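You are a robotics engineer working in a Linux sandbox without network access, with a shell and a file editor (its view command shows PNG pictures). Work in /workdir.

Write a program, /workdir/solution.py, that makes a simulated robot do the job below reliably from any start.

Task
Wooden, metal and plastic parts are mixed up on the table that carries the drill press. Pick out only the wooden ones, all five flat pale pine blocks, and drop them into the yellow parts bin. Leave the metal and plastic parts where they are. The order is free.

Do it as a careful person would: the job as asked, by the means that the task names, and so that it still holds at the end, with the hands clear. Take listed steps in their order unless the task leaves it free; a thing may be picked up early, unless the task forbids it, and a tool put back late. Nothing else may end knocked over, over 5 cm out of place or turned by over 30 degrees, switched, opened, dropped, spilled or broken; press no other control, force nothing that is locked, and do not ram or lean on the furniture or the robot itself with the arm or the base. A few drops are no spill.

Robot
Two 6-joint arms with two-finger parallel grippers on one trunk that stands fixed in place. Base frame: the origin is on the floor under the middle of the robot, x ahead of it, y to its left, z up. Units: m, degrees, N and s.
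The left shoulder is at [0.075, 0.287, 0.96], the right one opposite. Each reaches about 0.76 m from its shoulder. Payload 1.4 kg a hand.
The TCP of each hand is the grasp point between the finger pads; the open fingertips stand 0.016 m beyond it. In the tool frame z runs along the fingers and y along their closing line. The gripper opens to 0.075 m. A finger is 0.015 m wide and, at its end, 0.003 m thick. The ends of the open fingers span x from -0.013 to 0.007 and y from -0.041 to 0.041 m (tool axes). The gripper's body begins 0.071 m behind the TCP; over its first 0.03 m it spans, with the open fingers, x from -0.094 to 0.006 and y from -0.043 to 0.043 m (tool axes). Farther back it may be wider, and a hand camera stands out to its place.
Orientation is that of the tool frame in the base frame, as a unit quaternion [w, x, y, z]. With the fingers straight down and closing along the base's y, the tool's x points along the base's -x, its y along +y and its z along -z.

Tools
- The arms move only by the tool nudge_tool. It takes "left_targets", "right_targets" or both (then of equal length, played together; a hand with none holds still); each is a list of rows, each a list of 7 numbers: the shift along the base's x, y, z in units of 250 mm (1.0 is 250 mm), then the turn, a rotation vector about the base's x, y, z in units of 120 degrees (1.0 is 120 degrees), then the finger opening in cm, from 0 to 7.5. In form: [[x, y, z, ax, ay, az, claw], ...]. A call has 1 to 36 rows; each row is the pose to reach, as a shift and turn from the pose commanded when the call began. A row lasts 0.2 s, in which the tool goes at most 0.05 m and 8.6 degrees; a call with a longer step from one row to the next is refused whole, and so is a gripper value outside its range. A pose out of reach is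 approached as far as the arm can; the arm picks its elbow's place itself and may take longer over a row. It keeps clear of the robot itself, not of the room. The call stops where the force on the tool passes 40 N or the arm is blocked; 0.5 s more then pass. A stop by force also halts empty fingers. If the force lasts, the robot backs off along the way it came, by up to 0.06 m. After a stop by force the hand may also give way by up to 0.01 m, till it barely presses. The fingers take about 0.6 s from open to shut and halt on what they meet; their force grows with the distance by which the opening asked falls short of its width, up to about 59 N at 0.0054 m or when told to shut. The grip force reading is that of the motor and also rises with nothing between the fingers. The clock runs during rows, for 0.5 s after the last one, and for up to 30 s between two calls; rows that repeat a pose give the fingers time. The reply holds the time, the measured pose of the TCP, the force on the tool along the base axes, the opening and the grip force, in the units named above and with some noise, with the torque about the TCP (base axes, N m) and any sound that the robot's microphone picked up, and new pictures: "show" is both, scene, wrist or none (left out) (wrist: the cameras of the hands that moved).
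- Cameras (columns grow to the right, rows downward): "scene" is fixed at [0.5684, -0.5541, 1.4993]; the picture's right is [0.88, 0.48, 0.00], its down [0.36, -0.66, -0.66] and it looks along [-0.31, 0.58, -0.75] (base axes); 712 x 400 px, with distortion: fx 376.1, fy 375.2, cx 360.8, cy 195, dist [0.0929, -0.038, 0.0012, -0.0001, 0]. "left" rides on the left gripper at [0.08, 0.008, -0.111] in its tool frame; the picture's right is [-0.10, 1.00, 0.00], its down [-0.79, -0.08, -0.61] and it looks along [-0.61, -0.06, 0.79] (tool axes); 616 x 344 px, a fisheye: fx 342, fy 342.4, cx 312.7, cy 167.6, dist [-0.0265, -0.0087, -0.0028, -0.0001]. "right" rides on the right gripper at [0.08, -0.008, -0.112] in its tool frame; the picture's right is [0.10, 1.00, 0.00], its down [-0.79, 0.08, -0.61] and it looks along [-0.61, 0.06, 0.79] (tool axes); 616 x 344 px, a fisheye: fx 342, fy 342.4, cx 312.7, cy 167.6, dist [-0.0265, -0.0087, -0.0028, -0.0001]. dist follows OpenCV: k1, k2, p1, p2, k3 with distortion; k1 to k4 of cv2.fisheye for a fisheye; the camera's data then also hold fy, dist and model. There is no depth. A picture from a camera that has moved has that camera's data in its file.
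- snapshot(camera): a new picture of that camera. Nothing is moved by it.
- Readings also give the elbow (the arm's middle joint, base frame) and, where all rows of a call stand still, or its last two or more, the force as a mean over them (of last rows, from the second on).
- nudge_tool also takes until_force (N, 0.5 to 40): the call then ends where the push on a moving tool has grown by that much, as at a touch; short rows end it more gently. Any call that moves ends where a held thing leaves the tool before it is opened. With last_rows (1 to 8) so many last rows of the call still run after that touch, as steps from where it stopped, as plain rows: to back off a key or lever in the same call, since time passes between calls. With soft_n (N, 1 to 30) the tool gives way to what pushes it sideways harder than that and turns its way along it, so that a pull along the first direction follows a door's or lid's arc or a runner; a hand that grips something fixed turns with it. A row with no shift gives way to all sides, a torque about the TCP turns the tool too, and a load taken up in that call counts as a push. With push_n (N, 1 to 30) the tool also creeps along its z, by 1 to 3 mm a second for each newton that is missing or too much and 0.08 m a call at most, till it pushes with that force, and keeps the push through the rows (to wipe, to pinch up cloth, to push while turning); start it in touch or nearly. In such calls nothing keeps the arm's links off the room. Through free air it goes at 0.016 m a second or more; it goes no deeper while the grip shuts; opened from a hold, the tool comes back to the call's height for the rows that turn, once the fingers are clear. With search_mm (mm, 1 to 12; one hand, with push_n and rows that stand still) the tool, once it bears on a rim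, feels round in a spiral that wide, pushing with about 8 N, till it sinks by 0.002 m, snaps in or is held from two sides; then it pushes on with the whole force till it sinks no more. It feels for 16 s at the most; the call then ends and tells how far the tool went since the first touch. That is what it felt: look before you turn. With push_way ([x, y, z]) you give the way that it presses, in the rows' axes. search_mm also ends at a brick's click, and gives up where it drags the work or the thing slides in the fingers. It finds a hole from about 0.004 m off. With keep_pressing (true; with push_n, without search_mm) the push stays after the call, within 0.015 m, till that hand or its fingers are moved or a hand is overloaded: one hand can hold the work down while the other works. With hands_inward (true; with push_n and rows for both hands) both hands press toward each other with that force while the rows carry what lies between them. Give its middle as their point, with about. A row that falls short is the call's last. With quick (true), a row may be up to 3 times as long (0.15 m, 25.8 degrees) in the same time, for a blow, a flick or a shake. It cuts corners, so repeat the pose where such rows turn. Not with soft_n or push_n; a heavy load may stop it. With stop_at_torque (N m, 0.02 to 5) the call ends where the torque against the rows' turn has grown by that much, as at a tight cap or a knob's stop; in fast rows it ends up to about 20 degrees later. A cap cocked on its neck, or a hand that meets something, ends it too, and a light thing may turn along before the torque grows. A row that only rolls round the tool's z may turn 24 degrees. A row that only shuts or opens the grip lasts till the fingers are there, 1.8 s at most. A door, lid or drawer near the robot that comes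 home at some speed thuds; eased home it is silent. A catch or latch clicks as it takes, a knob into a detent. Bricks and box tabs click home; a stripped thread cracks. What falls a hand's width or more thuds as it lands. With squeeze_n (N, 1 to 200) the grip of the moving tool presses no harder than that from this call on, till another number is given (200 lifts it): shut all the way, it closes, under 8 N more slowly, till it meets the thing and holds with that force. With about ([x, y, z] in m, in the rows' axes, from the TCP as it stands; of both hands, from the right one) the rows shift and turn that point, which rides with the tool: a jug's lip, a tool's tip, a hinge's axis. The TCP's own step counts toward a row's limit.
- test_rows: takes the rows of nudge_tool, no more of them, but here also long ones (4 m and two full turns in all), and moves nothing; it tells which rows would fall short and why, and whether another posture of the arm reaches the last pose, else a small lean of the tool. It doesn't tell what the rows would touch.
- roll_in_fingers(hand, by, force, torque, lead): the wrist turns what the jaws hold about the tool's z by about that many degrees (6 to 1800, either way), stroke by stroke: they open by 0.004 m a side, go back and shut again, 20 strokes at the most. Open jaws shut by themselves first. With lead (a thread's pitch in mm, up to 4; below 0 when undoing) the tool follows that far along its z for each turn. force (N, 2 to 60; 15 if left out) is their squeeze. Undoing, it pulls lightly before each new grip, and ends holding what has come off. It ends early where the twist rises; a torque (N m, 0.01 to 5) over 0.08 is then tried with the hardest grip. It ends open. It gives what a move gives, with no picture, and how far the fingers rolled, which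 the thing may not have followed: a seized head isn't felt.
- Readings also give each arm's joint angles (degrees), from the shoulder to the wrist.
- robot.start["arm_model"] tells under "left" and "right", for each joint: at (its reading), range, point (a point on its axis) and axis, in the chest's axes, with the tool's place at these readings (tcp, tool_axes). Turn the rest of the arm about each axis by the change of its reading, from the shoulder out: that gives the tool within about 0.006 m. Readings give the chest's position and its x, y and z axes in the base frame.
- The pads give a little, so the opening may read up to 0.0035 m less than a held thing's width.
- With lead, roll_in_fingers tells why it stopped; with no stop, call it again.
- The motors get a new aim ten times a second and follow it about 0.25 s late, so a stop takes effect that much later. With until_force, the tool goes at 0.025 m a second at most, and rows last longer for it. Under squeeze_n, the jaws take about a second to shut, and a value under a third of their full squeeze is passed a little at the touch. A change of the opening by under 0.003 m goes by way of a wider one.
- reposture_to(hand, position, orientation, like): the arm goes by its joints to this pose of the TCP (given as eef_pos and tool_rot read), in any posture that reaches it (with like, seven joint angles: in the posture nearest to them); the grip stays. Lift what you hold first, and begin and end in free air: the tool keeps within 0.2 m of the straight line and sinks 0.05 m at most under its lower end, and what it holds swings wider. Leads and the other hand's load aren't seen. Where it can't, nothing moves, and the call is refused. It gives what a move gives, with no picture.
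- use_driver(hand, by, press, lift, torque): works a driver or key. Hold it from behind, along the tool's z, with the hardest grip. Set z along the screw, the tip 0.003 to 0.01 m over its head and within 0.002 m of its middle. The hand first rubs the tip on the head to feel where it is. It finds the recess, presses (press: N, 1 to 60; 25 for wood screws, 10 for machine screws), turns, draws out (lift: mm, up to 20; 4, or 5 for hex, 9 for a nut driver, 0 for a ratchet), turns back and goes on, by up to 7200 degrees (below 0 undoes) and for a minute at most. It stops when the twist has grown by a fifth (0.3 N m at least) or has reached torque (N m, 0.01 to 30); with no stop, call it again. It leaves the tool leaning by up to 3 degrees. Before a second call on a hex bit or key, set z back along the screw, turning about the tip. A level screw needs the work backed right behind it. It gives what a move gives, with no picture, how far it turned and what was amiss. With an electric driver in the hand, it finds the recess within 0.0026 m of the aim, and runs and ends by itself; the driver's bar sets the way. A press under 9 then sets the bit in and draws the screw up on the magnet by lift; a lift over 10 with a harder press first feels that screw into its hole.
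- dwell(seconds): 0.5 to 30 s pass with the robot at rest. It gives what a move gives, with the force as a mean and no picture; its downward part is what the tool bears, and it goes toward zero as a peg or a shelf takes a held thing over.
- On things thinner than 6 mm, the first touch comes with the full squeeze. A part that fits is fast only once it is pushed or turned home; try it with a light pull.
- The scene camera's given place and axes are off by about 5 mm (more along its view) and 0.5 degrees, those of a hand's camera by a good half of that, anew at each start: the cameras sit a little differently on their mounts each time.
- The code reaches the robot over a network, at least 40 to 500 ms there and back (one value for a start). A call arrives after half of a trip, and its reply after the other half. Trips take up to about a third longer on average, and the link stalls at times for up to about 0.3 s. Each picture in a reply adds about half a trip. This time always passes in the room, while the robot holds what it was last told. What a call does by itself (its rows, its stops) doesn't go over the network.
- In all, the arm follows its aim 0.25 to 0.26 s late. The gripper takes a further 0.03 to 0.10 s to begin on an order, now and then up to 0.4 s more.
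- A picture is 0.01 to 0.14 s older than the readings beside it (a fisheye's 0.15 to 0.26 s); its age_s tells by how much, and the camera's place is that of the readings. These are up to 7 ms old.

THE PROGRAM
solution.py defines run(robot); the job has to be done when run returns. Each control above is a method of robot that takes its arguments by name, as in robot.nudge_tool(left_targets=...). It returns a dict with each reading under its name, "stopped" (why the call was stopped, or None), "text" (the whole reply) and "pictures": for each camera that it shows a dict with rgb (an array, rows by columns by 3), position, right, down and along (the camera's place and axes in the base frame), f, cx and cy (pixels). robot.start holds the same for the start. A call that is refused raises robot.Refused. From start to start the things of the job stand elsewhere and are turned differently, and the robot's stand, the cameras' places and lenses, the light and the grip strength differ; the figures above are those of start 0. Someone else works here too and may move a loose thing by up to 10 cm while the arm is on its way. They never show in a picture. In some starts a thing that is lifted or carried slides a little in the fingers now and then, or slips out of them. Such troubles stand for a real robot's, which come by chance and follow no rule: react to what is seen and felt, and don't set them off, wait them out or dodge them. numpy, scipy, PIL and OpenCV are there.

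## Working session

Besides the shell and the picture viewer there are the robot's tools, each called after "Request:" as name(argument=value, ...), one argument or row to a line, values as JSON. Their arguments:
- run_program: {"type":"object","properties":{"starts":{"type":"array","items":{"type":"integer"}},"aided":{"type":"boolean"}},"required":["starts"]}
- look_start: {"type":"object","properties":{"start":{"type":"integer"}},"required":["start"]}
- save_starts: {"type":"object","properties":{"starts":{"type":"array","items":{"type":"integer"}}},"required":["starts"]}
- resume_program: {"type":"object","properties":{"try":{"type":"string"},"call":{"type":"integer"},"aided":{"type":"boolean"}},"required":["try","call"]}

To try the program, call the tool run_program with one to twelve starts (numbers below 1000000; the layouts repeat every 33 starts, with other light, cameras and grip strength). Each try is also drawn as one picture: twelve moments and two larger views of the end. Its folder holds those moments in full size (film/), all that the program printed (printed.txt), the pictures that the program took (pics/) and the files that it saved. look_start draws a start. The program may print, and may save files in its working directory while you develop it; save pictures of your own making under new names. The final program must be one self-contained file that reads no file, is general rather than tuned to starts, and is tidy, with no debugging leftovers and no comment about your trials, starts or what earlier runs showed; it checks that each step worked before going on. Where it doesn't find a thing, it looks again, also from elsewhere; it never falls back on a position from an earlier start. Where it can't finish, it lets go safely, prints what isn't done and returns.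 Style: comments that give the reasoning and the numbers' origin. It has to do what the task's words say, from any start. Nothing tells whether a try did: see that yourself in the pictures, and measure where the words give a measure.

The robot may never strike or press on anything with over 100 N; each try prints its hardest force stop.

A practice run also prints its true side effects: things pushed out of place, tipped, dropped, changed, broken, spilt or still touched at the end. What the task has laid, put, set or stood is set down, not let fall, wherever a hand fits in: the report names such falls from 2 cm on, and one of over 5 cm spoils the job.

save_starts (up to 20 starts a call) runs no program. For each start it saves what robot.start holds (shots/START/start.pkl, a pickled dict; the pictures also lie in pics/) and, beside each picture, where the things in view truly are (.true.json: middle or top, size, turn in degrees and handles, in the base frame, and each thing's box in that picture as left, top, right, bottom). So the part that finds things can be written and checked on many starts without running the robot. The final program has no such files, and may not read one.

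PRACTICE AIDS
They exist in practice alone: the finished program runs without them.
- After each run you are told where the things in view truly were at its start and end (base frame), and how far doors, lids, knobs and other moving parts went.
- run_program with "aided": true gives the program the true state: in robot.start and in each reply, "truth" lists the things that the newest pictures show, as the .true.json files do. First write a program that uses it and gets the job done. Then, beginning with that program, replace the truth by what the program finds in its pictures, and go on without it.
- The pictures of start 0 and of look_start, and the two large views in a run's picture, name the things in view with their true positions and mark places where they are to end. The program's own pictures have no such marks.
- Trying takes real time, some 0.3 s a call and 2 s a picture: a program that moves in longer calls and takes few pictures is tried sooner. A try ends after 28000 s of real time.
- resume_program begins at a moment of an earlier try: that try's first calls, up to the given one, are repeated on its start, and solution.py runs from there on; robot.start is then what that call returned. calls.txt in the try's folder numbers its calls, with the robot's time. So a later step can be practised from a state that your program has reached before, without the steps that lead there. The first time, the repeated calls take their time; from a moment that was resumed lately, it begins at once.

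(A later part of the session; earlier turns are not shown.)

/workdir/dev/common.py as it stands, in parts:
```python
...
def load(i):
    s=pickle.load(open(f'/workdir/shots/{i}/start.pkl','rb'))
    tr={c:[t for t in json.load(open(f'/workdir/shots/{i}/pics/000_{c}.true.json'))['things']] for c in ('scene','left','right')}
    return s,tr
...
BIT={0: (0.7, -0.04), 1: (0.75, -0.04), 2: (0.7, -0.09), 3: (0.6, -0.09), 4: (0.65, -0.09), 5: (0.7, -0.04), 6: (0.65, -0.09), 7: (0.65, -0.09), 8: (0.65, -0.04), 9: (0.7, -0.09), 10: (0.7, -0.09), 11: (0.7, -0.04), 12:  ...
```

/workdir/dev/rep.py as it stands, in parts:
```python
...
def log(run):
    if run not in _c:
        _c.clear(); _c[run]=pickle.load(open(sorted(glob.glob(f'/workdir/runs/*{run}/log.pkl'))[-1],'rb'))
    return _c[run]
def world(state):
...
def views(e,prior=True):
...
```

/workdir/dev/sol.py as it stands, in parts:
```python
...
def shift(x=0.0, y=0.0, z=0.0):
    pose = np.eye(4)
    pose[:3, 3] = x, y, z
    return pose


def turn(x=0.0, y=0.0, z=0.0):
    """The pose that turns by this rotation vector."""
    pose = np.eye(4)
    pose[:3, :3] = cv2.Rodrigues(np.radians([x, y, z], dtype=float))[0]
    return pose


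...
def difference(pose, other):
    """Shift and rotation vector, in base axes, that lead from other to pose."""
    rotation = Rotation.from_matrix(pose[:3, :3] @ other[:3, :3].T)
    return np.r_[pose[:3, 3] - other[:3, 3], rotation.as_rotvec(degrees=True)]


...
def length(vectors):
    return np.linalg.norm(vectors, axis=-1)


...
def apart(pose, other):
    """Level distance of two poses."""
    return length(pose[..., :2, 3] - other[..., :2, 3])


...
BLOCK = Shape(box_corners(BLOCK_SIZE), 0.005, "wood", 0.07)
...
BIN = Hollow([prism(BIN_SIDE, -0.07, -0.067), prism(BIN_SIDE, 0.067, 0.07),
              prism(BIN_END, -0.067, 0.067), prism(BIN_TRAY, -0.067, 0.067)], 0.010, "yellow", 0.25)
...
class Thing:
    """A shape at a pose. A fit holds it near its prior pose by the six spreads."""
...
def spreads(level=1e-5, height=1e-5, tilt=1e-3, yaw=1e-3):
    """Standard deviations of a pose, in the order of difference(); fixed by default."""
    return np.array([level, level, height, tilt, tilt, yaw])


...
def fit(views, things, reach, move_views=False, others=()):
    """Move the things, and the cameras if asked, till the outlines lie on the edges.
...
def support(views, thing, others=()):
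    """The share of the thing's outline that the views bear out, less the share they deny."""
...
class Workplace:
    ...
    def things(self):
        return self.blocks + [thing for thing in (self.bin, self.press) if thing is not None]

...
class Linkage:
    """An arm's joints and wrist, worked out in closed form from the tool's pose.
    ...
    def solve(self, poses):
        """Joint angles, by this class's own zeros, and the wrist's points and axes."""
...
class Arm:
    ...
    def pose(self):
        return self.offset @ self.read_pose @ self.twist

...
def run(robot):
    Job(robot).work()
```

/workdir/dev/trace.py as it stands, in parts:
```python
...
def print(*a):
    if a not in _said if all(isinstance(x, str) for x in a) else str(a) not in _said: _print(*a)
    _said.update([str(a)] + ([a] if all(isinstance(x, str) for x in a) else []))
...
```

View /workdir/pics/z.png

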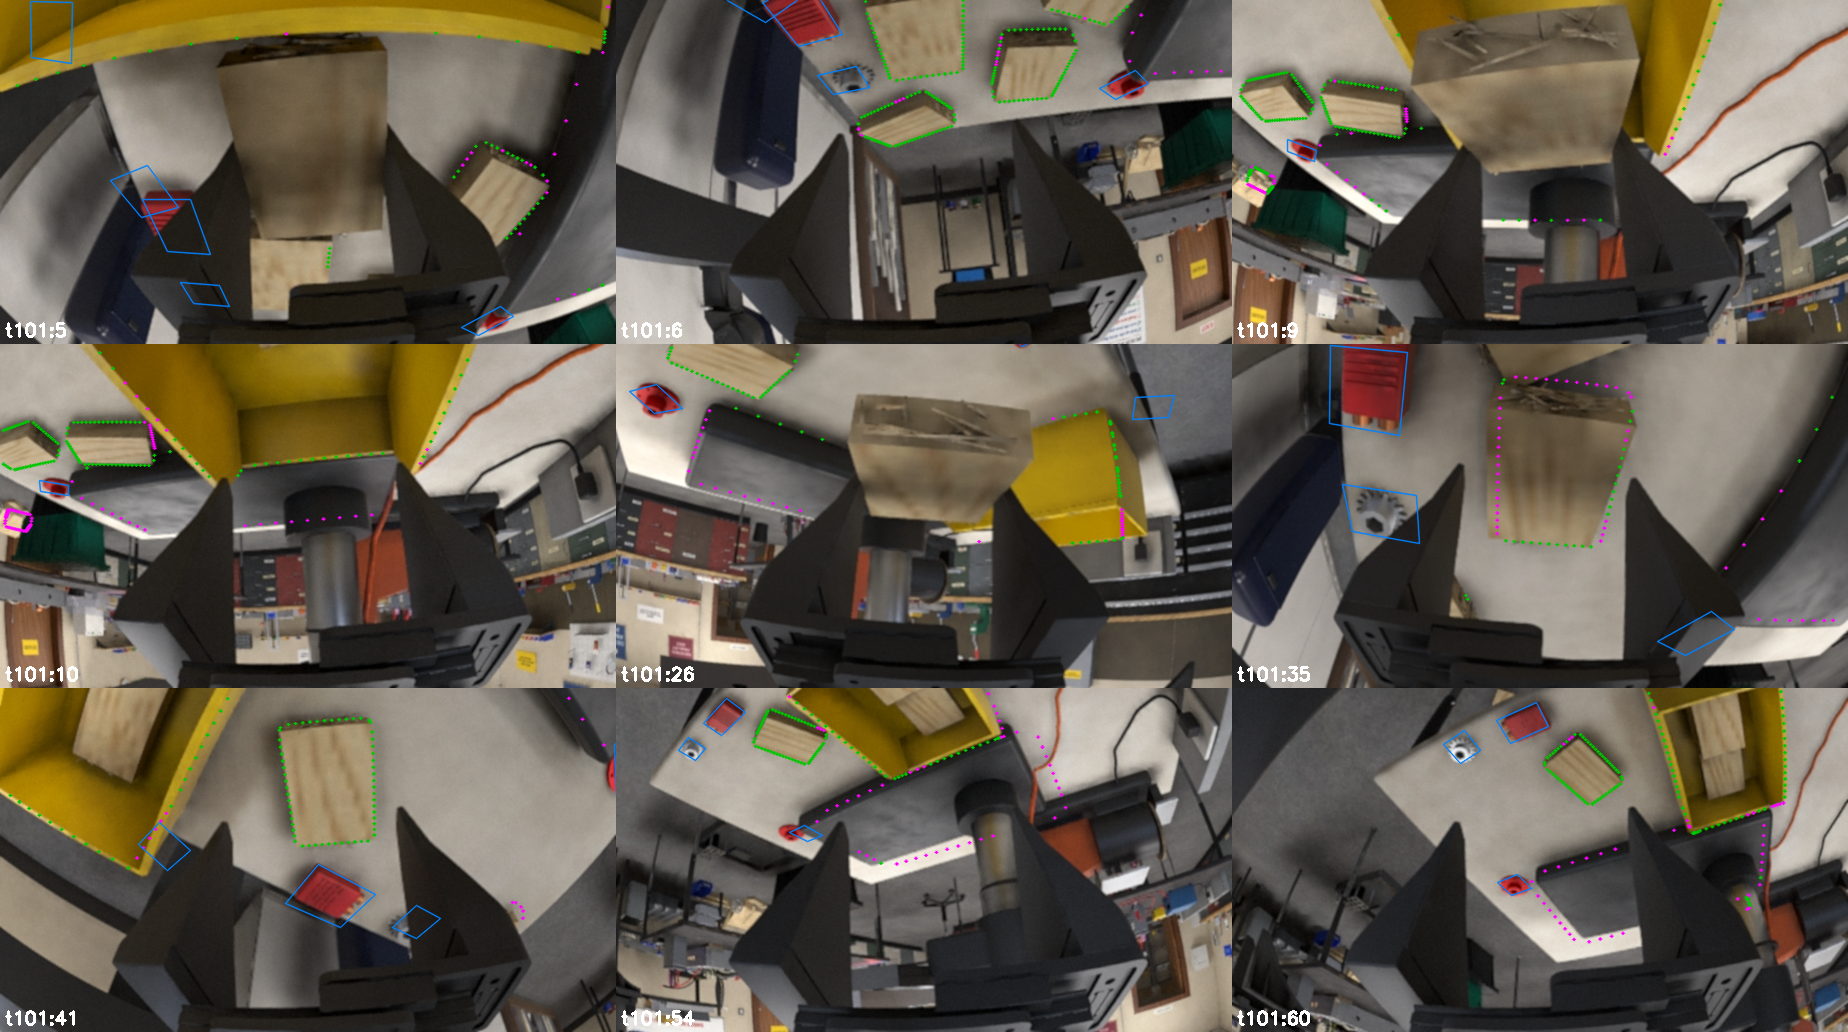

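```bash
cd /workdir/dev; export OPENBLAS_NUM_THREADS=1; cat > t8.py <<'E'
from rep import *
from common import load,things,BIT
def one(run):
    i=int(run[1:])%33;s,tr=load(i);T=things(tr)
    b=[t for t in T if t['name']=='parts bin'][0]
    binn=Thing(BIN,shift(*b['centre'])@turn(z=b['yaw']-90),spreads())
    B=[Thing(BLOCK,shift(*t['centre'][:2],.7095)@turn(z=t['yaw']),spreads()) for t in T if t['name']=='pine blank']
    out=[]
    for k,e in enumerate(log(run)):
        w=world(e['after'])
        for v,d in zip(views(e,False),e['views']):
            if 'side' not in d: continue
            off=shift(*(binn.pose[:3,3]-w.bin.pose[:3,3]))
            K=[binn]+[t for t in B if any(apart(off@x.pose,t.pose)<.012 and abs(x.pose[:2,0]@t.pose[:2,1])<.08 for x in w.blocks)]
            v.pose=off@v.pose;v.prior=d['read'];v.spread=spreads(.012,.012,5,5)
            fit([v],K,.012,move_views=True)
            out.append(dict(run=run,k=k,side=d['side'],read=d['read'],true=v.pose,sup=sum(support([v],t,K) for t in K),held=d['held'] is not None,joints=d['joints']))
    return out
if __name__=='__main__':
    from multiprocessing import Pool
    cv2.setNumThreads(1)
    pickle.dump(sum(Pool(2).map(one,['t99','t100','t101','t102','t103','t104','t105','t133']),[]),open('hand.pkl','wb'))
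E
time python t8.py; cat > t9.py <<'E'
import pickle,itertools
from sol import *
from common import load
np.set_printoptions(precision=1,suppress=True,linewidth=200)
D=[d for d in pickle.load(open('hand.pkl','rb')) if d['sup']>.8];s=load(0)[0];print(len(D))
LK={h:Linkage(s['arm_model'][h],np.array(s['chest position'])) for h in('left','right')}
U=np.array([1e3]*3+[1]*3)
def J(d):
    L=LK[d['side']];P=d['read'];_,f=L.solve(P);out=np.cross(f['across'],[0,0,1])
    pts=[L.root,L.root+L.offset*out,f['knuckle']-L.fore*f['forearm'],f['knuckle'],f['wrist'],f['wrist']]
    ax=[[0,0,1],f['across'],f['across'],f['across'],f['ahead'],P[:3,2]]
    return np.array([np.r_[np.radians(np.cross(a,P[:3,3]-p)),a] for p,a in zip(pts,ax)]).T
A,Bq,C=[],[],[]
for key,g in itertools.groupby(sorted(D,key=lambda d:(d['run'],d['side'],d['k'])),lambda d:(d['run'],d['side'])):
    g=list(g);E=np.array([difference(d['true'],d['read']) for d in g]);Js=np.array([J(d) for d in g]);W=np.array([500]*3+[2]*3)
    q=np.linalg.lstsq((Js*W[:,None]).reshape(-1,6),(E*W).ravel(),rcond=None)[0];r=E-Js@q
    print(key,len(g),'rms',np.sqrt((E**2).mean(0))*U,'q',q,'res',r.std(0)*U,'q-std',np.linalg.solve(Js,E[...,None])[...,0].std(0))
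    for a,b,Ja,Jb,ea,eb in zip(g,g[1:],Js,Js[1:],E,E[1:]):
        if length(difference(a['read'],b['read'])[:3])>.08:
            off=shift(*ea[:3]);tw=np.linalg.inv(off@a['read'])@a['true']
            A.append(difference(b['true'],off@b['read']@tw));Bq.append(eb-Jb@np.linalg.solve(Ja,ea));C.append(eb-ea)
for n,X in(('twist',A),('joints',Bq),('base',C)): X=np.array(X);print(n,np.sqrt((X**2).mean(0))*U,abs(X).max(0)*U)
E
python t9.py
```

```text
231
('t100', 'left') 23 rms [2.3 2.9 1.8 0.4 2.2 1.2] q [-0.7 -1.9  3.7 -3.7  1.3 -1.7] res [1.3 1.7 2.5 0.4 0.5 0.2] q-std [0.4 0.6 0.9 0.5 0.7 0.4]
('t100', 'right') 5 rms [2.5 1.8 0.6 0.9 2.5 0.6] q [ 0.8 -1.6  2.2 -2.3 -1.6  0. ] res [1.7 3.1 2.9 0.2 0.2 0.1] q-std [0.5 0.5 0.8 0.7 0.1 0.3]
('t101', 'left') 23 rms [5.5 5.3 5.2 2.3 3.1 0.9] q [-1.  -2.7  4.7 -5.4  0.7 -0.8] res [2.7 3.7 2.3 0.5 0.5 1. ] q-std [0.7 1.1 2.6 1.9 1.3 1.1]
('t101', 'right') 9 rms [2.3 2.2 1.8 1.2 1.1 2.1] q [ 0.4 -0.5  0.4 -0.6 -1.7  2.2] res [1.7 1.8 1.4 0.3 0.4 0.5] q-std [0.6 0.6 0.9 0.8 0.6 0.8]
('t102', 'left') 27 rms [3.8 8.3 5.6 1.1 2.3 1.9] q [ 1.5  0.7 -0.5  1.1 -2.4  2.9] res [2.8 1.8 1.8 0.5 0.8 0.4] q-std [0.5 0.9 1.9 1.6 0.9 0.7]
('t102', 'right') 7 rms [5.  3.1 1.5 0.8 0.8 1.9] q [-0.3  0.1 -0.  -0.3 -0.9  1.7] res [2.4 2.4 1.4 0.4 0.6 0.3] q-std [0.6 0.9 1.9 1.4 0.6 0.7]
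('t103', 'left') 20 rms [2.2 2.5 2.8 0.8 1.3 3.4] q [-0.5 -0.2  0.3 -0.2  1.8 -3.7] res [2.3 1.7 2.9 0.3 0.6 0.3] q-std [0.4 0.7 1.4 1.3 0.4 0.6]
('t103', 'right') 14 rms [1.8 1.5 1.7 1.  0.8 2.2] q [-0.8 -0.4  0.8 -1.1  2.1 -2.4] res [1.4 1.1 1.7 0.1 0.3 0.3] q-std [0.4 0.4 0.7 0.7 0.4 0.5]
('t104', 'left') 14 rms [2.7 5.9 4.6 1.  1.1 1.4] q [ 1.1  0.5  0.2  0.1 -1.3  2.3] res [1.5 2.4 0.6 0.7 0.3 0.2] q-std [0.4 0.5 1.  0.9 0.5 0.4]
('t104', 'right') 12 rms [3.6 4.5 6.8 4.3 2.4 3.8] q [-0.8 -3.3  4.  -4.6  2.2  4. ] res [2.5 2.6 4.7 0.5 0.3 0.4] q-std [0.6 0.6 1.3 1.4 0.6 0.7]
('t105', 'left') 15 rms [6.  8.4 7.1 2.8 1.3 4.6] q [ 0.7  1.1 -0.8  1.4 -0.2  5.7] res [2.4 1.6 2.3 0.6 0.5 0.4] q-std [0.4 0.7 1.4 1.4 0.5 0.7]
('t105', 'right') 5 rms [1.8 2.6 1.6 0.9 1.  3.4] q [-0.4  0.5 -0.3  0.1 -0.9  3.1] res [1.2 1.6 1.  0.2 0.3 0.1] q-std [0.4 0.5 0.4 0.3 0.3 0.5]
('t133', 'left') 16 rms [5.5 2.5 1.7 0.6 2.  1.3] q [-0.4 -1.   2.  -2.6  1.2 -1.2] res [4.8 1.8 1.8 0.3 0.7 0.7] q-std [0.6 1.5 2.7 1.8 0.9 1.1]
('t133', 'right') 18 rms [6.6 3.2 2.1 1.1 2.4 1.5] q [ 0.6 -1.   1.6 -2.4 -1.3 -0.1] res [6.5 2.6 2.4 0.9 1.  1.4] q-std [0.9 1.8 2.8 2.2 1.4 2. ]
('t99', 'left') 17 rms [ 3.7 14.4  7.8  1.5  4.   3.7] q [ 2.3  2.6 -3.2  4.2 -2.  -1.8] res [2.3 3.1 2.4 0.7 0.3 0.5] q-std [0.2 0.8 1.4 1.  0.7 0.6]
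('t99', 'right') 6 rms [1.4 3.8 3.9 0.8 2.3 0.8] q [-0.7  1.3 -1.2  2.   0.8 -1.3] res [0.9 1.6 3.1 0.3 0.6 0.3] q-std [0.3 0.3 1.1 1.2 0.4 0.6]
twist [4.6 4.1 3.5 1.7 1.8 0.9] [16.5 15.8 12.8  5.2  5.8  4.8]
joints [4.3 4.3 4.2 0.8 1.  0.9] [15.5 14.2 17.4  2.4  6.3  5.2]
base [4.6 4.1 3.5 1.4 1.1 0.9] [16.5 15.8 12.8  4.6  4.3  4.7]
real	0m9.108s
user	0m15.878s
sys	0m0.261s
```

```bash
cd /workdir; cat build.sh; ls; wc -l src/*; cat src/a_base.py src/b_view.py
```

```text
#!/bin/bash
cd /workdir; cat src/[a-f]_*.py > dev/sol.py
if [ "$1" = final ]; then cp dev/sol.py solution.py; else cat dev/sol.py dev/trace.py > solution.py; fi
python -c "import ast;ast.parse(open('solution.py').read())"; wc -l dev/sol.py
build.sh
dev
pics
runs
shots
solution.py
src
start0
tr.sh
  205 src/a_base.py
  246 src/b_view.py
  226 src/c_world.py
  290 src/d_arm.py
  164 src/e_plan.py
  225 src/f_job.py
 1356 total
"""Put the five pine blocks on the drill press's table into the yellow parts bin.

Seeing: blocks, bin and press base are solids of known size. Each is first
found as a rectangle in a view from above, and then its outline is fitted to
the edges in the pictures. The same fit corrects the pose of the hand that took
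the picture, which the motors' readings give only to some degrees.

Moving: every pose and path is checked with a model of the whole hand and wrist
against what has been seen, above all the press's overhanging table.

The job: the arm nearer the bin fills it. A block beyond that arm's reach is
first brought closer by the other arm, and one that leaves no room for the open
fingers is first slid clear. The last look before a grip or a release is taken
from right above the place, so things may move in the meantime.

Units are metres, degrees and newtons; a pose is a 4 x 4 matrix.
"""
import itertools

import cv2
import numpy as np
from scipy.ndimage import map_coordinates, maximum_filter
from scipy.spatial import ConvexHull
from scipy.spatial.transform import Rotation

BLOCK_COUNT = 5
BLOCK_SIZE = np.array([0.090, 0.060, 0.019])
BIN_SIZE = np.array([0.220, 0.140, 0.090])
PRESS_BASE_SIZE = np.array([0.420, 0.228, 0.030])
FULL_OPENING = 0.075


# ------------------------------------------------------------------- geometry

def shift(x=0.0, y=0.0, z=0.0):
    pose = np.eye(4)
    pose[:3, 3] = x, y, z
    return pose


def turn(x=0.0, y=0.0, z=0.0):
    """The pose that turns by this rotation vector."""
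    pose = np.eye(4)
    pose[:3, :3] = cv2.Rodrigues(np.radians([x, y, z], dtype=float))[0]
    return pose


def apply(pose, points):
    """Points of a pose's own frame in the outer frame; takes stacks of poses too."""
    return points @ np.swapaxes(pose[..., :3, :3], -1, -2) + pose[..., None, :3, 3]


def difference(pose, other):
    """Shift and rotation vector, in base axes, that lead from other to pose."""
    rotation = Rotation.from_matrix(pose[:3, :3] @ other[:3, :3].T)
    return np.r_[pose[:3, 3] - other[:3, 3], rotation.as_rotvec(degrees=True)]


def moved(pose, step):
    """The pose after such a shift and turn about its own origin."""
    result = turn(*step[3:]) @ pose
    result[:3, 3] = pose[:3, 3] + step[:3]
    return result


def length(vectors):
    return np.linalg.norm(vectors, axis=-1)


def unit(vectors):
    return vectors / (length(vectors)[..., None] + 1e-12)


def apart(pose, other):
    """Level distance of two poses."""
    return length(pose[..., :2, 3] - other[..., :2, 3])


def near(pose, other, distance, angle):
    change = difference(pose, other)
    return length(change[:3]) < distance and length(change[3:]) < angle


def heading(pose):
    return np.degrees(np.arctan2(pose[1, 0], pose[0, 0]))


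def box_corners(size):
    return np.array(list(itertools.product((-0.5, 0.5), repeat=3))) * size


def prism(profile, *sides):
    """Corners of a solid that has this profile in x and z between two values of y."""
    return np.array([[x, y, z] for x, z in profile for y in sides])


class Shape:
    """A convex solid about its middle, with sample points along its edges.

    cue names the image in which the solid stands out from its background, and
    contrast is the least step in that image that counts as its edge.
    """

    def __init__(self, corners, spacing, cue, contrast):
        self.corners, self.cue, self.contrast = corners, cue, contrast
        self.size = np.ptp(corners, axis=0)
        hull = ConvexHull(corners)
        self.faces = np.unique(hull.equations.round(6), axis=0)
        samples = []
        for i, neighbours in enumerate(hull.neighbors):
            for j in neighbours[neighbours > i]:
                normals = hull.equations[[i, j], :3]
                if normals[0] @ normals[1] < 0.999:
                    a, b = corners[np.intersect1d(hull.simplices[i], hull.simplices[j])]
                    count = max(1, int(length(b - a) / spacing) - 1)
                    samples += [(point, unit(b - a), normals)
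                                for point in np.linspace(a, b, count + 2)[1:-1]]
        self.points, self.tangents, self.normals = map(np.array, zip(*samples))

    def outline(self, eye):
        """Points of the silhouette seen from eye, their edges' directions and ways out."""
        facing = np.einsum("nkj,nj->nk", self.normals, eye - self.points) > 0
        rim = facing[:, 0] != facing[:, 1]
        return self.points[rim], self.tangents[rim], self.normals[rim].sum(axis=1)

    def crossed(self, eye, points):
        """Whether the lines from eye to the points pass through the solid."""
        start = self.faces[:, :3] @ eye + self.faces[:, 3]
        rate = (points - eye) @ self.faces[:, :3].T + 1e-12
        enter = np.where(rate < 0, -start / rate, 0).max(axis=1)
        leave = np.where(rate > 0, -start / rate, 1).min(axis=1)
        return enter < np.minimum(leave, 1)


class Hollow(Shape):
    """A shape built of convex pieces. Only its silhouette differs from that of their hull."""

    def __init__(self, pieces, *details):
        super().__init__(np.vstack(pieces), *details)
        self.pieces = [Shape(corners, *details) for corners in pieces]

    def outline(self, eye):
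        points, tangents, ways_out = map(np.vstack, zip(*(p.outline(eye) for p in self.pieces)))
        background = eye + 9 * (points + 0.001 * ways_out - eye)
        rim = ~np.any([piece.crossed(eye, background) for piece in self.pieces], axis=0)
        return points[rim], tangents[rim], ways_out[rim]


class FingerOutline:
    """The edges of the wide open fingers that their own camera sees (tool frame)."""
    cue, contrast = "dark", 0.15
    # Measured on the gripper; y counts from the pad's face.
    EDGES = ([[0.007, 0.0026, 0.012], [0.007, 0.0062, -0.008]],
             [[0.007, 0.0080, -0.015], [0.007, 0.0201, -0.044]],
             [[-0.006, 0.0004, 0.015], [-0.018, 0.0010, 0.005]],
             [[-0.021, 0.0011, 0.002], [-0.046, 0.0030, -0.025]])

    def outline(self, _eye):
        samples = []
        for side, (a, b) in itertools.product((-1, 1), np.array(self.EDGES)):
            way_out = np.array([0, side * np.sign(a[0]), 0])
            a, b = (np.array([a, b]) + [0, FULL_OPENING / 2, 0]) * [1, side, 1]
            samples += [(point, unit(b - a), way_out) for point in np.linspace(a, b, 10)]
        return map(np.array, zip(*samples))


BLOCK = Shape(box_corners(BLOCK_SIZE), 0.005, "wood", 0.07)
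# The bin: two sides, the closed end, and a tray that ends in the low slanted lip at +x.
BIN_TRAY = [(-0.11, 0.004), (-0.11, -0.045), (0.088, -0.045), (0.111, 0.004)]
BIN_SIDE = BIN_TRAY[1:] + [(0.068, 0.044), (-0.11, 0.044)]
BIN_END = [(-0.11, -0.045), (-0.107, -0.045), (-0.107, 0.044), (-0.11, 0.044)]
BIN = Hollow([prism(BIN_SIDE, -0.07, -0.067), prism(BIN_SIDE, 0.067, 0.07),
              prism(BIN_END, -0.067, 0.067), prism(BIN_TRAY, -0.067, 0.067)], 0.010, "yellow", 0.25)
PRESS_BASE = Shape(box_corners(PRESS_BASE_SIZE), 0.025, "dark", 0.25)


class Thing:
    """A shape at a pose. A fit holds it near its prior pose by the six spreads."""

    def __init__(self, shape, pose, spread, prior=None):
        self.shape, self.pose, self.spread = shape, pose, spread
        self.prior = pose if prior is None else prior

    def local(self, points):
        return (points - self.pose[:3, 3]) @ self.pose[:3, :3]

    def crossed(self, eye, points):
        return self.shape.crossed(self.local(eye), self.local(points))

    def corners(self):
        return apply(self.pose, self.shape.corners)

    def depth(self, points):
        """How far inside the thing the points lie; below zero, outside."""
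        faces = self.shape.faces
        return -(self.local(points) @ faces[:, :3].T + faces[:, 3]).max(axis=-1)


def spreads(level=1e-5, height=1e-5, tilt=1e-3, yaw=1e-3):
    """Standard deviations of a pose, in the order of difference(); fixed by default."""
    return np.array([level, level, height, tilt, tilt, yaw])


ON_TABLE = spreads(level=0.05, yaw=30)
ANY_POSE = spreads(0.03, 0.03, 25, 30)


# ------------------------------------------------------------------- pictures

# Hull of one finger (tool frame, y from the pad's face), to mask it in pictures.
FINGER_HULL = np.array([
    [0.007, 0, 0.016], [0.007, 0.003, 0.016], [-0.005, 0, 0.016], [-0.019, 0, 0.005],
    [-0.070, 0.002, -0.045], [-0.070, 0.022, -0.050], [0.007, 0.0235, -0.053],
    [0.007, 0.0235, -0.068], [0.007, 0, -0.062]])
WORK_AREA = ((0.15, 0.86), (-0.5, 0.5))  # x and y; holds all that the arms can reach


def colour_ratios(rgb):
    """Logarithms of yellow to blue, red to green, and brightness.

    Shade hardly changes the two ratios. The offset calms them in dark pixels, and
    the gain undoes the cameras' fading of colours that come close to white.
    """
    offset = 6
    red, green, blue = cv2.split(cv2.GaussianBlur(rgb.astype(np.float32), (0, 0), 0.8) + offset)
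    gain = np.interp(green - offset, [200, 240, 252, 255], [1, 1.25, 1.6, 2]).astype(np.float32)
    return (gain * np.log((red + green) / (2 * blue)), np.log(red / green),
            np.log((red + green + blue) / 3))


def table_tint(rgb):
    """The table's two colour ratios in this camera: it is the palest large surface."""
    yellow, red, light = colour_ratios(rgb)
    usable = rgb.max(axis=2) < 252
    pale = usable & (light > np.percentile(light[usable], 80))
    return np.percentile(yellow[pale], 30), np.percentile(red[pale], 30)


class View:
    """One picture. Its camera sits at pose @ mount; pose is the hand's, if it has one."""

    def __init__(self, picture, tint, pose, spread, mount=np.eye(4), opening=None):
        self.lens, self.on_hand = picture, opening is not None
        self.pose, self.prior, self.spread, self.mount = pose, pose, spread, mount
        yellow, red, light = colour_ratios(picture["rgb"])
        yellow, red = yellow - tint[0], red - tint[1]
        # Over the table's, pine's yellow ratio is 0.2 to 0.4 and the bin's over 0.8;
        # the red ratio of either is under 0.3, and of the red parts over 0.7.
        self.is_red = red > 0.45
        self.is_yellow = (yellow > 0.7) & ~self.is_red
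        painted = grown(self.is_red | (yellow > 0.85), 1)
        # In deep shade the table takes on the colour of what is near, so dark counts less.
        self.paleness = np.exp(np.minimum(light - np.percentile(light, 90), 0))
        self.cues = {"wood": np.where(painted, 0, np.clip(yellow * self.paleness ** 0.6, -0.05, 0.45)),
                     "yellow": np.where(self.is_red, 0.45, np.clip(yellow, 0.45, 1.1)),
                     "dark": -light}
        self.hidden = np.zeros(light.shape, bool) if opening is None else self.hand_mask(opening)

    @property
    def eye(self):
        return (self.pose @ self.mount)[:3, 3]

    def project(self, points):
        """Pixels of base-frame points, by OpenCV's two lens models."""
        camera, lens, k = self.pose @ self.mount, self.lens, self.lens["dist"]
        x, y, z = np.moveaxis((points - camera[:3, 3]) @ camera[:3, :3], -1, 0)
        if lens["model"] == "fisheye":
            radius = np.hypot(x, y) + 1e-9
            angle = np.minimum(np.arctan2(radius, z), 1.45)  # beyond, the series folds back
            scale = angle * np.polyval([k[3], k[2], k[1], k[0], 1], angle ** 2) / radius
            u, v = x * scale, y * scale
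        else:
            x, y = x / np.maximum(z, 0.01), y / np.maximum(z, 0.01)
            r2 = np.minimum(x * x + y * y, 1.6)  # likewise
            scale = np.polyval([k[4], k[1], k[0], 1], r2)
            u = x * scale + 2 * k[2] * x * y + k[3] * (r2 + 2 * x * x)
            v = y * scale + 2 * k[3] * x * y + k[2] * (r2 + 2 * y * y)
        return np.stack([lens["f"] * u + lens["cx"], lens["fy"] * v + lens["cy"]], axis=-1)

    def pixels_per_metre(self, point):
        return self.lens["f"] / length(point - self.eye)

    def silhouette(self, corners):
        """Mask of a convex solid. The lens bends its edges, so they are drawn in pieces."""
        mask = np.zeros(self.is_red.shape, np.uint8)
        triangles = corners[ConvexHull(corners).simplices]
        borders = np.linspace(triangles, np.roll(triangles, -1, axis=1), 6, axis=2)
        for border in self.project(borders.reshape(len(triangles), -1, 3)):
            cv2.fillPoly(mask, [border.round().astype(np.int32)], 1)
        return mask > 0

    def hand_mask(self, opening):
        """The pixels that the camera's own fingers and their slides cover."""
        parts = [(FINGER_HULL + [0, opening / 2, 0]) * [1, side, 1] for side in (-1, 1)]
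        parts.append(box_corners([0.1, 0.122, 0.022]) + [-0.043, 0, -0.072])
        return grown(np.any([self.silhouette(apply(self.pose, part)) for part in parts], axis=0), 5)

    def sample(self, image, pixels):
        """Values of an image at the pixels; NaN outside it or behind the hand."""
        image = np.where(self.hidden, np.nan, image)
        return map_coordinates(image, [pixels[..., 1], pixels[..., 0]], order=1, cval=np.nan)

    def from_above(self, image, grid, height, cover=None):
        """The image laid on a level plane; NaN also where the covering thing hides it."""
        points = np.concatenate([grid, np.full(grid.shape[:2] + (1,), height)], axis=2)
        values = self.sample(image, self.project(points)).astype(np.float32)
        if cover is not None:
            values[cover.crossed(self.eye, points.reshape(-1, 3)).reshape(values.shape)] = np.nan
        return values

    def find_edges(self, thing, others, reach):
        """Search across the thing's outline, by reach to each side, for its edge.

        Gives the outline points in sight, the pixel normals there, the pixels of
        the edge (NaN where there is none) and the share of the outline in sight.
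        """
        points, tangents, ways_out = thing.shape.outline(thing.local(self.eye))
        along, outside, points = (apply(thing.pose, points + 0.001 * way)
                                  for way in (tangents, ways_out, 0))
        pixels = self.project(points)
        normals = unit(self.project(along) - pixels)[:, ::-1] * [1, -1]
        normals *= np.sign(np.sum((self.project(outside) - pixels) * normals, axis=1))[:, None]

        span = int(max(3, reach * self.pixels_per_metre(points.mean(axis=0))))
        width = max(3, span // 5)
        offsets = np.arange(-span - width, span + width + 1)
        profiles = self.sample(self.cues[thing.shape.cue],
                               pixels[:, None] + offsets[:, None] * normals[:, None])
        kernel = -np.sign(np.arange(-width, width + 1)) / width
        steps = np.lib.stride_tricks.sliding_window_view(profiles, len(kernel), axis=1) @ kernel
        in_sight = np.isfinite(steps[:, span - 1:span + 2]).all(axis=1)
        for other in others:
            if other is not thing:
                # In front of its own kind, a thing shows no edge either.
                beyond = 1.5 if other.shape is thing.shape else 1.0
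                past = points + 3 * (outside - points)
                in_sight &= ~other.crossed(self.eye, self.eye + beyond * (past - self.eye))

        nearness = 1 - 0.4 * np.linspace(-1, 1, 2 * span + 1) ** 2
        best = np.clip(np.argmax(np.nan_to_num(steps) * nearness, axis=1), 1, 2 * span - 1)
        before, peak, after = (steps[np.arange(len(best)), best + i] for i in (-1, 0, 1))
        between = (after - before) / np.maximum(4 * peak - 2 * before - 2 * after, 1e-6)
        is_edge = (peak > thing.shape.contrast) & (np.abs(between) < 1.5)
        edges = pixels + np.where(is_edge, best - span + between, np.nan)[:, None] * normals
        return points[in_sight], normals[in_sight], edges[in_sight], in_sight.mean()

    def misses(self, points, normals, edges):
        """By how many pixels the points lie outside the edges found for them."""
        return np.sum((self.project(points) - edges) * normals, axis=-1)


def grown(mask, pixels):
    disc = cv2.getStructuringElement(cv2.MORPH_ELLIPSE, (2 * pixels + 1,) * 2)
    return cv2.dilate(mask.astype(np.uint8), disc) > 0


def shrunk(mask, pixels):
    return ~grown(~mask, pixels)


def camera_pose(picture):
    pose = shift(*picture["position"])
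    axes = np.column_stack([picture["right"], picture["down"], picture["along"]])
    pose[:3, :3] = Rotation.from_matrix(axes).as_matrix()
    return pose


def table_grid(cell, area=WORK_AREA):
    return np.stack(np.meshgrid(*(np.arange(*ends, cell) for ends in area), indexing="ij"), axis=2)


def find_rectangles(views, shape, table, cell, cover=None, yaws=np.arange(0, 180, 7.5)):
    """Likely poses of a shape that stands on the table, with scores up to 1, best first.

    A place is inside its footprint only if the picture shows the shape's colour
    both at the table's height and at the top's, which takes out the side faces.
    The score counts the steps in colour along the footprint's border.
    """
    grid = table_grid(cell)
    half = shape.size[:2] / 2
    border = [(np.roll([side * half[axis], t * half[1 - axis]], axis), np.roll([side, 0], axis))
              for axis in (0, 1) for side in (-1, 1)
              for t in np.linspace(-0.75, 0.75, 4 + 2 * axis)]
    pairs = np.array([[point - 2 * cell * out, point + 2 * cell * out] for point, out in border])
    pad = int(length(half) / cell) + 4
    rows, columns = grid.shape[:2]
    scores = np.zeros((len(yaws), rows, columns), np.float32)
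    for view in views:
        foot, top = (view.from_above(view.cues[shape.cue], grid, height, cover)
                     for height in (table, table + shape.size[2]))
        footprint = np.pad(np.fmin(foot, top) / (2 * shape.contrast), pad, constant_values=np.nan)
        for score, yaw in zip(scores, yaws):
            cells = (pairs @ turn(z=yaw)[:2, :2].T / cell).round().astype(int) + pad
            for pair in cells:
                inner, outer = (footprint[i:i + rows, j:j + columns] for i, j in pair)
                score += np.clip(cv2.patchNaNs(inner - outer, 0), -0.3, 1)
    best = cv2.GaussianBlur(scores.max(axis=0), (0, 0), 0.7) / (len(pairs) * len(views))
    peaks = np.argwhere((best == maximum_filter(best, 7)) & (best > 0.15))
    found = [(best[i, j], shift(*grid[i, j], table + shape.size[2] / 2)
              @ turn(z=yaws[scores[:, i, j].argmax()])) for i, j in peaks]
    return sorted(found, key=lambda item: -item[0])


def fit(views, things, reach, move_views=False, others=()):
    """Move the things, and the cameras if asked, till the outlines lie on the edges.

    Gauss-Newton steps, while the search narrows from reach to 2 mm. Edges far
    off count little. The others stay put and only hide what is behind them.
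    """
    bodies = list(things) + (list(views) if move_views else [])
    slots = {body: slice(6 * i, 6 * i + 6) for i, body in enumerate(bodies)}
    firmness = np.concatenate([body.spread for body in bodies]) ** -2.0
    for narrowed in np.geomspace(reach, 0.002, 6):
        found = []
        for view, thing in itertools.product(views, things):
            *measured, _ = view.find_edges(thing, [*things, *others], narrowed)
            points, normals, edges = (a[np.isfinite(measured[2][:, 0])] for a in measured)
            found.append((view, thing, points, normals, edges))
        local = [thing.local(points) for _, thing, points, _, _ in found]
        for _ in range(3):
            hessian = np.diag(firmness)
            slope = firmness * np.concatenate([difference(b.pose, b.prior) for b in bodies])
            for (view, thing, _, normals, edges), points in zip(found, local):
                points = apply(thing.pose, points)
                miss = view.misses(points, normals, edges)
                rate = (view.misses(points + 1e-5 * np.eye(3)[:, None], normals, edges) - miss).T / 1e-5
                jacobian = np.zeros((len(points), len(slope)))
                for body, sign in ((thing, 1), (view, -1)):
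                    if body in slots:
                        lever = np.radians(np.cross(points - body.pose[:3, 3], rate))
                        jacobian[:, slots[body]] = sign * np.c_[rate, lever]
                # Neighbouring points err alike, so each is trusted to a few pixels only.
                noise = np.maximum(1.5, 0.4 * narrowed * view.pixels_per_metre(points))
                weight = 0.5 / (noise ** 2 + miss ** 2)
                hessian += jacobian.T @ (weight[:, None] * jacobian)
                slope += jacobian.T @ (weight * miss)
            step = -np.linalg.solve(hessian, slope)
            for body in bodies:
                body.pose = moved(body.pose, step[slots[body]])


def support(views, thing, others=()):
    """The share of the thing's outline that the views bear out, less the share they deny."""
    total = 0.0
    for view in views:
        points, normals, edges, in_sight = view.find_edges(thing, others, 0.004)
        if len(points):
            slack = np.maximum(1.5, 0.0025 * view.pixels_per_metre(points))
            borne_out = np.mean(np.abs(view.misses(points, normals, edges)) < slack)
            total += in_sight * max(0, 2 * borne_out - 1)
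    return total
```

```bash
cd /workdir; cat src/c_world.py
```

```text
# ------------------------------------------------------------ what lies where

PART_HEIGHT = 0.018
SAME_PLACE = 0.02, 10  # a block that is found within this distance and angle has not moved
KNOWN_PLACE = spreads(level=0.003, yaw=1.5)
# Points across a block's middle plane, 5 mm in from its sides.
BLOCK_CORE = np.array([[x, y, 0] for x in np.linspace(-0.04, 0.04, 7)
                       for y in np.linspace(-0.025, 0.025, 5)])

# Opposite corners of boxes, from the middle of the press's base (x toward its column): its
# table with all above it, the table's bracket and the column. Measured, and 10 mm added.
PRESS_OVERHEAD = [((-0.245, -0.140, 0.265), (0.020, 0.140, 0.9)),
                  ((-0.020, -0.060, 0.230), (0.200, 0.060, 0.9)),
                  ((0.070, -0.065, 0.000), (0.200, 0.065, 0.9))]
# The bin's walls and lip, from its middle; thickened outward so that nothing fits through them.
BIN_WALLS = [((-0.13, 0.066, -0.045), (0.10, 0.090, 0.045)),
             ((-0.13, -0.090, -0.045), (0.10, -0.066, 0.045)),
             ((-0.13, -0.090, -0.045), (-0.106, 0.090, 0.045)),
             ((0.103, -0.090, -0.045), (0.12, 0.090, 0.006))]


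def box_between(pose, corner, opposite):
    return pose @ shift(*np.add(corner, opposite) / 2), np.subtract(opposite, corner)


def collides(pose, things):
    """Whether a block at this pose would be inside one of the things."""
    core = apply(pose, BLOCK_CORE)
    return any((thing.depth(core) > 0).any() for thing in things)


def wood_share(views, pose, cover):
    """The share of a block's place that looks like wood in the best view; NaN if unseen."""
    core = apply(pose, BLOCK_CORE)
    shares = []
    for view in views:
        colours = view.sample(view.cues["wood"], view.project(core))
        colours = colours[np.isfinite(colours) & ~cover.crossed(view.eye, core)]
        if len(colours) > len(core) / 3:
            shares.append(np.mean(colours > 0.12))
    return max(shares, default=np.nan)


def fitted(views, thing, reach, others=()):
    """The thing's support after a fit, and the thing."""
    fit(views, [thing], reach, others=others)
    return support(views, thing, others), thing


def first(option):
    return option[0]


class Workplace:
    """The table's height and the things on it, as last seen."""

    def __init__(self):
        self.table = self.bin = self.press = None
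        self.blocks = []  # those outside the bin
        self.parts = []   # the metal and plastic parts, as boxes (pose, size)
        self.ground = np.empty((0, 2))  # points on which something has been seen to stand

    @property
    def things(self):
        return self.blocks + [thing for thing in (self.bin, self.press) if thing is not None]

    def find_table(self, views):
        """Take the table's height from the bin, seen by several cameras."""
        grid = table_grid(0.01)

        def agreement(height):
            masks = np.array([np.nan_to_num(view.from_above(view.is_yellow, grid, height)) > 0.5
                              for view in views]).sum(axis=0)
            return np.sum(masks * (masks - 1)) / (masks.sum() + 1)

        middle = max(np.arange(0.55, 0.95, 0.01), key=agreement)
        found = find_rectangles(views, BIN, middle - BIN_SIZE[2] / 2, 0.007)
        best, most = None, 0.5
        for (_, pose), end in itertools.product(found[:2], (0, 180)):
            thing = Thing(BIN, pose @ turn(z=end), spreads(0.05, 0.05, yaw=30))
            for reach in (0.06, 0.015):
                fit(views, [thing], reach, move_views=True)
            if (score := support(views, thing)) > most:
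                best, most = (thing, [view.pose for view in views]), score
            for view in views:
                view.pose = view.prior
        if best is not None:
            self.bin = best[0]
            self.table = self.bin.pose[2, 3] - BIN_SIZE[2] / 2
            for view, pose in zip(views, best[1]):
                view.pose = pose

    def find_press(self, views):
        """Find the press by its dark base, whose long side faces the robot.

        Its own table hides much of it, so it is enough that this side and the
        free end are both seen: a dark corner with the pale table all round it.
        """
        found = find_rectangles(views, PRESS_BASE, self.table, 0.007, self.bin,
                                yaws=np.arange(75, 106, 5))
        most = 3
        for _, pose in found[:12]:
            press = Thing(PRESS_BASE, pose, ON_TABLE)
            fit(views, [press], 0.02, others=[self.bin])
            side = end = 0
            for view in views:
                points, normals, edges, _ = view.find_edges(press, [self.bin], 0.004)
                x, y, _ = press.local(points[np.abs(view.misses(points, normals, edges)) < 2]).T
                side += np.sum(y > PRESS_BASE_SIZE[1] / 2 - 0.001)
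                end += np.sum(x < 0.001 - PRESS_BASE_SIZE[0] / 2)
            if min(side, end) > most:
                self.press, most = press, min(side, end)

    def find_parts(self, view):
        """Renew the boxes round the other small things, as far as the view shows them.

        They are red or full of corners. The table is plain, and its edges are straight.
        """
        cell, height = 0.002, self.table + PART_HEIGHT / 2
        grid = table_grid(cell)
        known = np.any([view.silhouette(thing.corners()) for thing in self.things], axis=0)
        paleness, red, known = (view.from_above(image, grid, height)
                                for image in (view.paleness, shrunk(view.is_red, 2), known))
        corners = np.sqrt(np.abs(cv2.cornerMinEigenVal(np.nan_to_num(paleness), 5)))
        steep = length(grid - view.eye[:2]) < 1.7 * (view.eye[2] - height)
        shown = steep & shrunk(known < 0.5, 4)
        busy = shown & ((corners > 0.045) | (red > 0.5))
        busy = grown(shrunk(grown(busy, 3), 7), 4)  # joins the specks and wipes out thin lines
        surely_shown = shrunk(shown, 10)
        self.parts = [(pose, size) for pose, size in self.parts if not
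                      surely_shown[tuple(((pose[:2, 3] - grid[0, 0]) / cell).astype(int))]]
        for contour in cv2.findContours(busy.astype(np.uint8), cv2.RETR_EXTERNAL,
                                        cv2.CHAIN_APPROX_NONE)[0]:
            middle, size, yaw = cv2.minAreaRect(
                grid[contour[:, 0, 1], contour[:, 0, 0]].astype(np.float32))
            pose = shift(*middle, height) @ turn(z=yaw)
            if max(size) < 0.085 and all(apart(pose, other) > 0.02 for other, _ in self.parts):
                self.parts.append((pose, np.r_[np.maximum(size, 0.036), PART_HEIGHT]))

    def may_be_block(self, views, pose):
        return not collides(pose, [self.bin]) and wood_share(views, pose, self.bin) > 0.75

    def block_guesses(self, views, least_score):
        found = find_rectangles(views, BLOCK, self.table, 0.003, self.bin)
        return [pose for score, pose in found[:30]
                if score > least_score and self.may_be_block(views, pose)]

    def anchored(self, pose):
        """A block at this pose, tied to where it was seen before if it is still there."""
        for known, end in itertools.product(self.blocks, (0, 180)):
            if near(pose @ turn(z=end), known.pose, *SAME_PLACE):
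                return Thing(BLOCK, pose @ turn(z=end), KNOWN_PLACE, known.pose)
        return Thing(BLOCK, pose, ON_TABLE)

    def align(self, views):
        """Correct the cameras' poses by the bin and the blocks that are plain to see."""
        plain = [self.bin]
        for pose in self.block_guesses(views, 0.5):
            if not collides(pose, plain):
                plain.append(self.anchored(pose))
        fit(views, plain, 0.012, move_views=True)

    def follow_bin(self, views):
        """Take the bin's new place if the views speak clearly for another one."""
        yaws = heading(self.bin.pose) + np.arange(-45, 46, 7.5)
        guesses = [pose for _, pose in find_rectangles(views, BIN, self.table, 0.007, yaws=yaws)[:3]]
        score, found = max((fitted(views, Thing(BIN, pose, ON_TABLE), 0.03, self.blocks)
                            for pose in [self.bin.pose] + guesses), key=first)
        if score > max(0.1, support(views, self.bin, self.blocks) + 0.15):
            self.bin = found
            for view in views:
                view.pose = view.prior
            self.align(views)

    def find_blocks(self, views):
        """The blocks that the views show outside the bin.

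        Blocks that lie end to end can look like one in between, so the places
        where blocks were seen before count double.
        """
        options = []
        for poses, spread, weight in (([block.pose for block in self.blocks], KNOWN_PLACE, 2),
                                      (self.block_guesses(views, 0.2), ON_TABLE, 1)):
            for pose in poses:
                others = [self.bin] + [block for block in self.blocks if not collides(pose, [block])]
                score, block = fitted(views, Thing(BLOCK, pose, spread), 0.008, others)
                options.append((weight * score, block.pose))
        seen = []
        for score, pose in sorted(options, key=first, reverse=True):
            if score > 0.22 and not collides(pose, seen) and self.may_be_block(views, pose):
                seen.append(self.anchored(pose))
        return seen

    def update(self, views):
        """Bring all up to date, the cameras' poses too. Gives the blocks that were seen."""
        self.bin = Thing(BIN, self.bin.pose, KNOWN_PLACE)
        self.align(views)
        self.follow_bin(views)
        seen = self.find_blocks(views)
        fit(views, seen + [self.bin], 0.004, move_views=True)
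        # A block that was not seen is kept, unless its place shows something else.
        self.blocks = seen + [block for block in self.blocks
                              if not collides(block.pose, seen + [self.bin])
                              and not wood_share(views, block.pose, self.bin) < 0.6]
        for view in views:
            if view.on_hand:
                self.find_parts(view)
        self.ground = np.vstack([self.ground] + [thing.corners()[:, :2] for thing in self.things])
        return seen

    def inside_table(self, poses):
        """How far the poses lie inside the area that is known to be table."""
        borders = ConvexHull(self.ground).equations
        return -(poses[..., :2, 3] @ borders[:, :2].T + borders[:, 2]).max(axis=-1)

    def boxes(self, without=None):
        """All that stands on the table, as boxes. Without the bin means: within its walls."""
        solids = [thing for thing in self.things if thing is not without]
        boxes = self.parts + [(thing.pose, thing.shape.size) for thing in solids]
        if self.press is not None:
            boxes += [box_between(self.press.pose, *ends) for ends in PRESS_OVERHEAD]
        if without is self.bin:
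            boxes += [box_between(self.bin.pose, *ends) for ends in BIN_WALLS]
        return boxes
```

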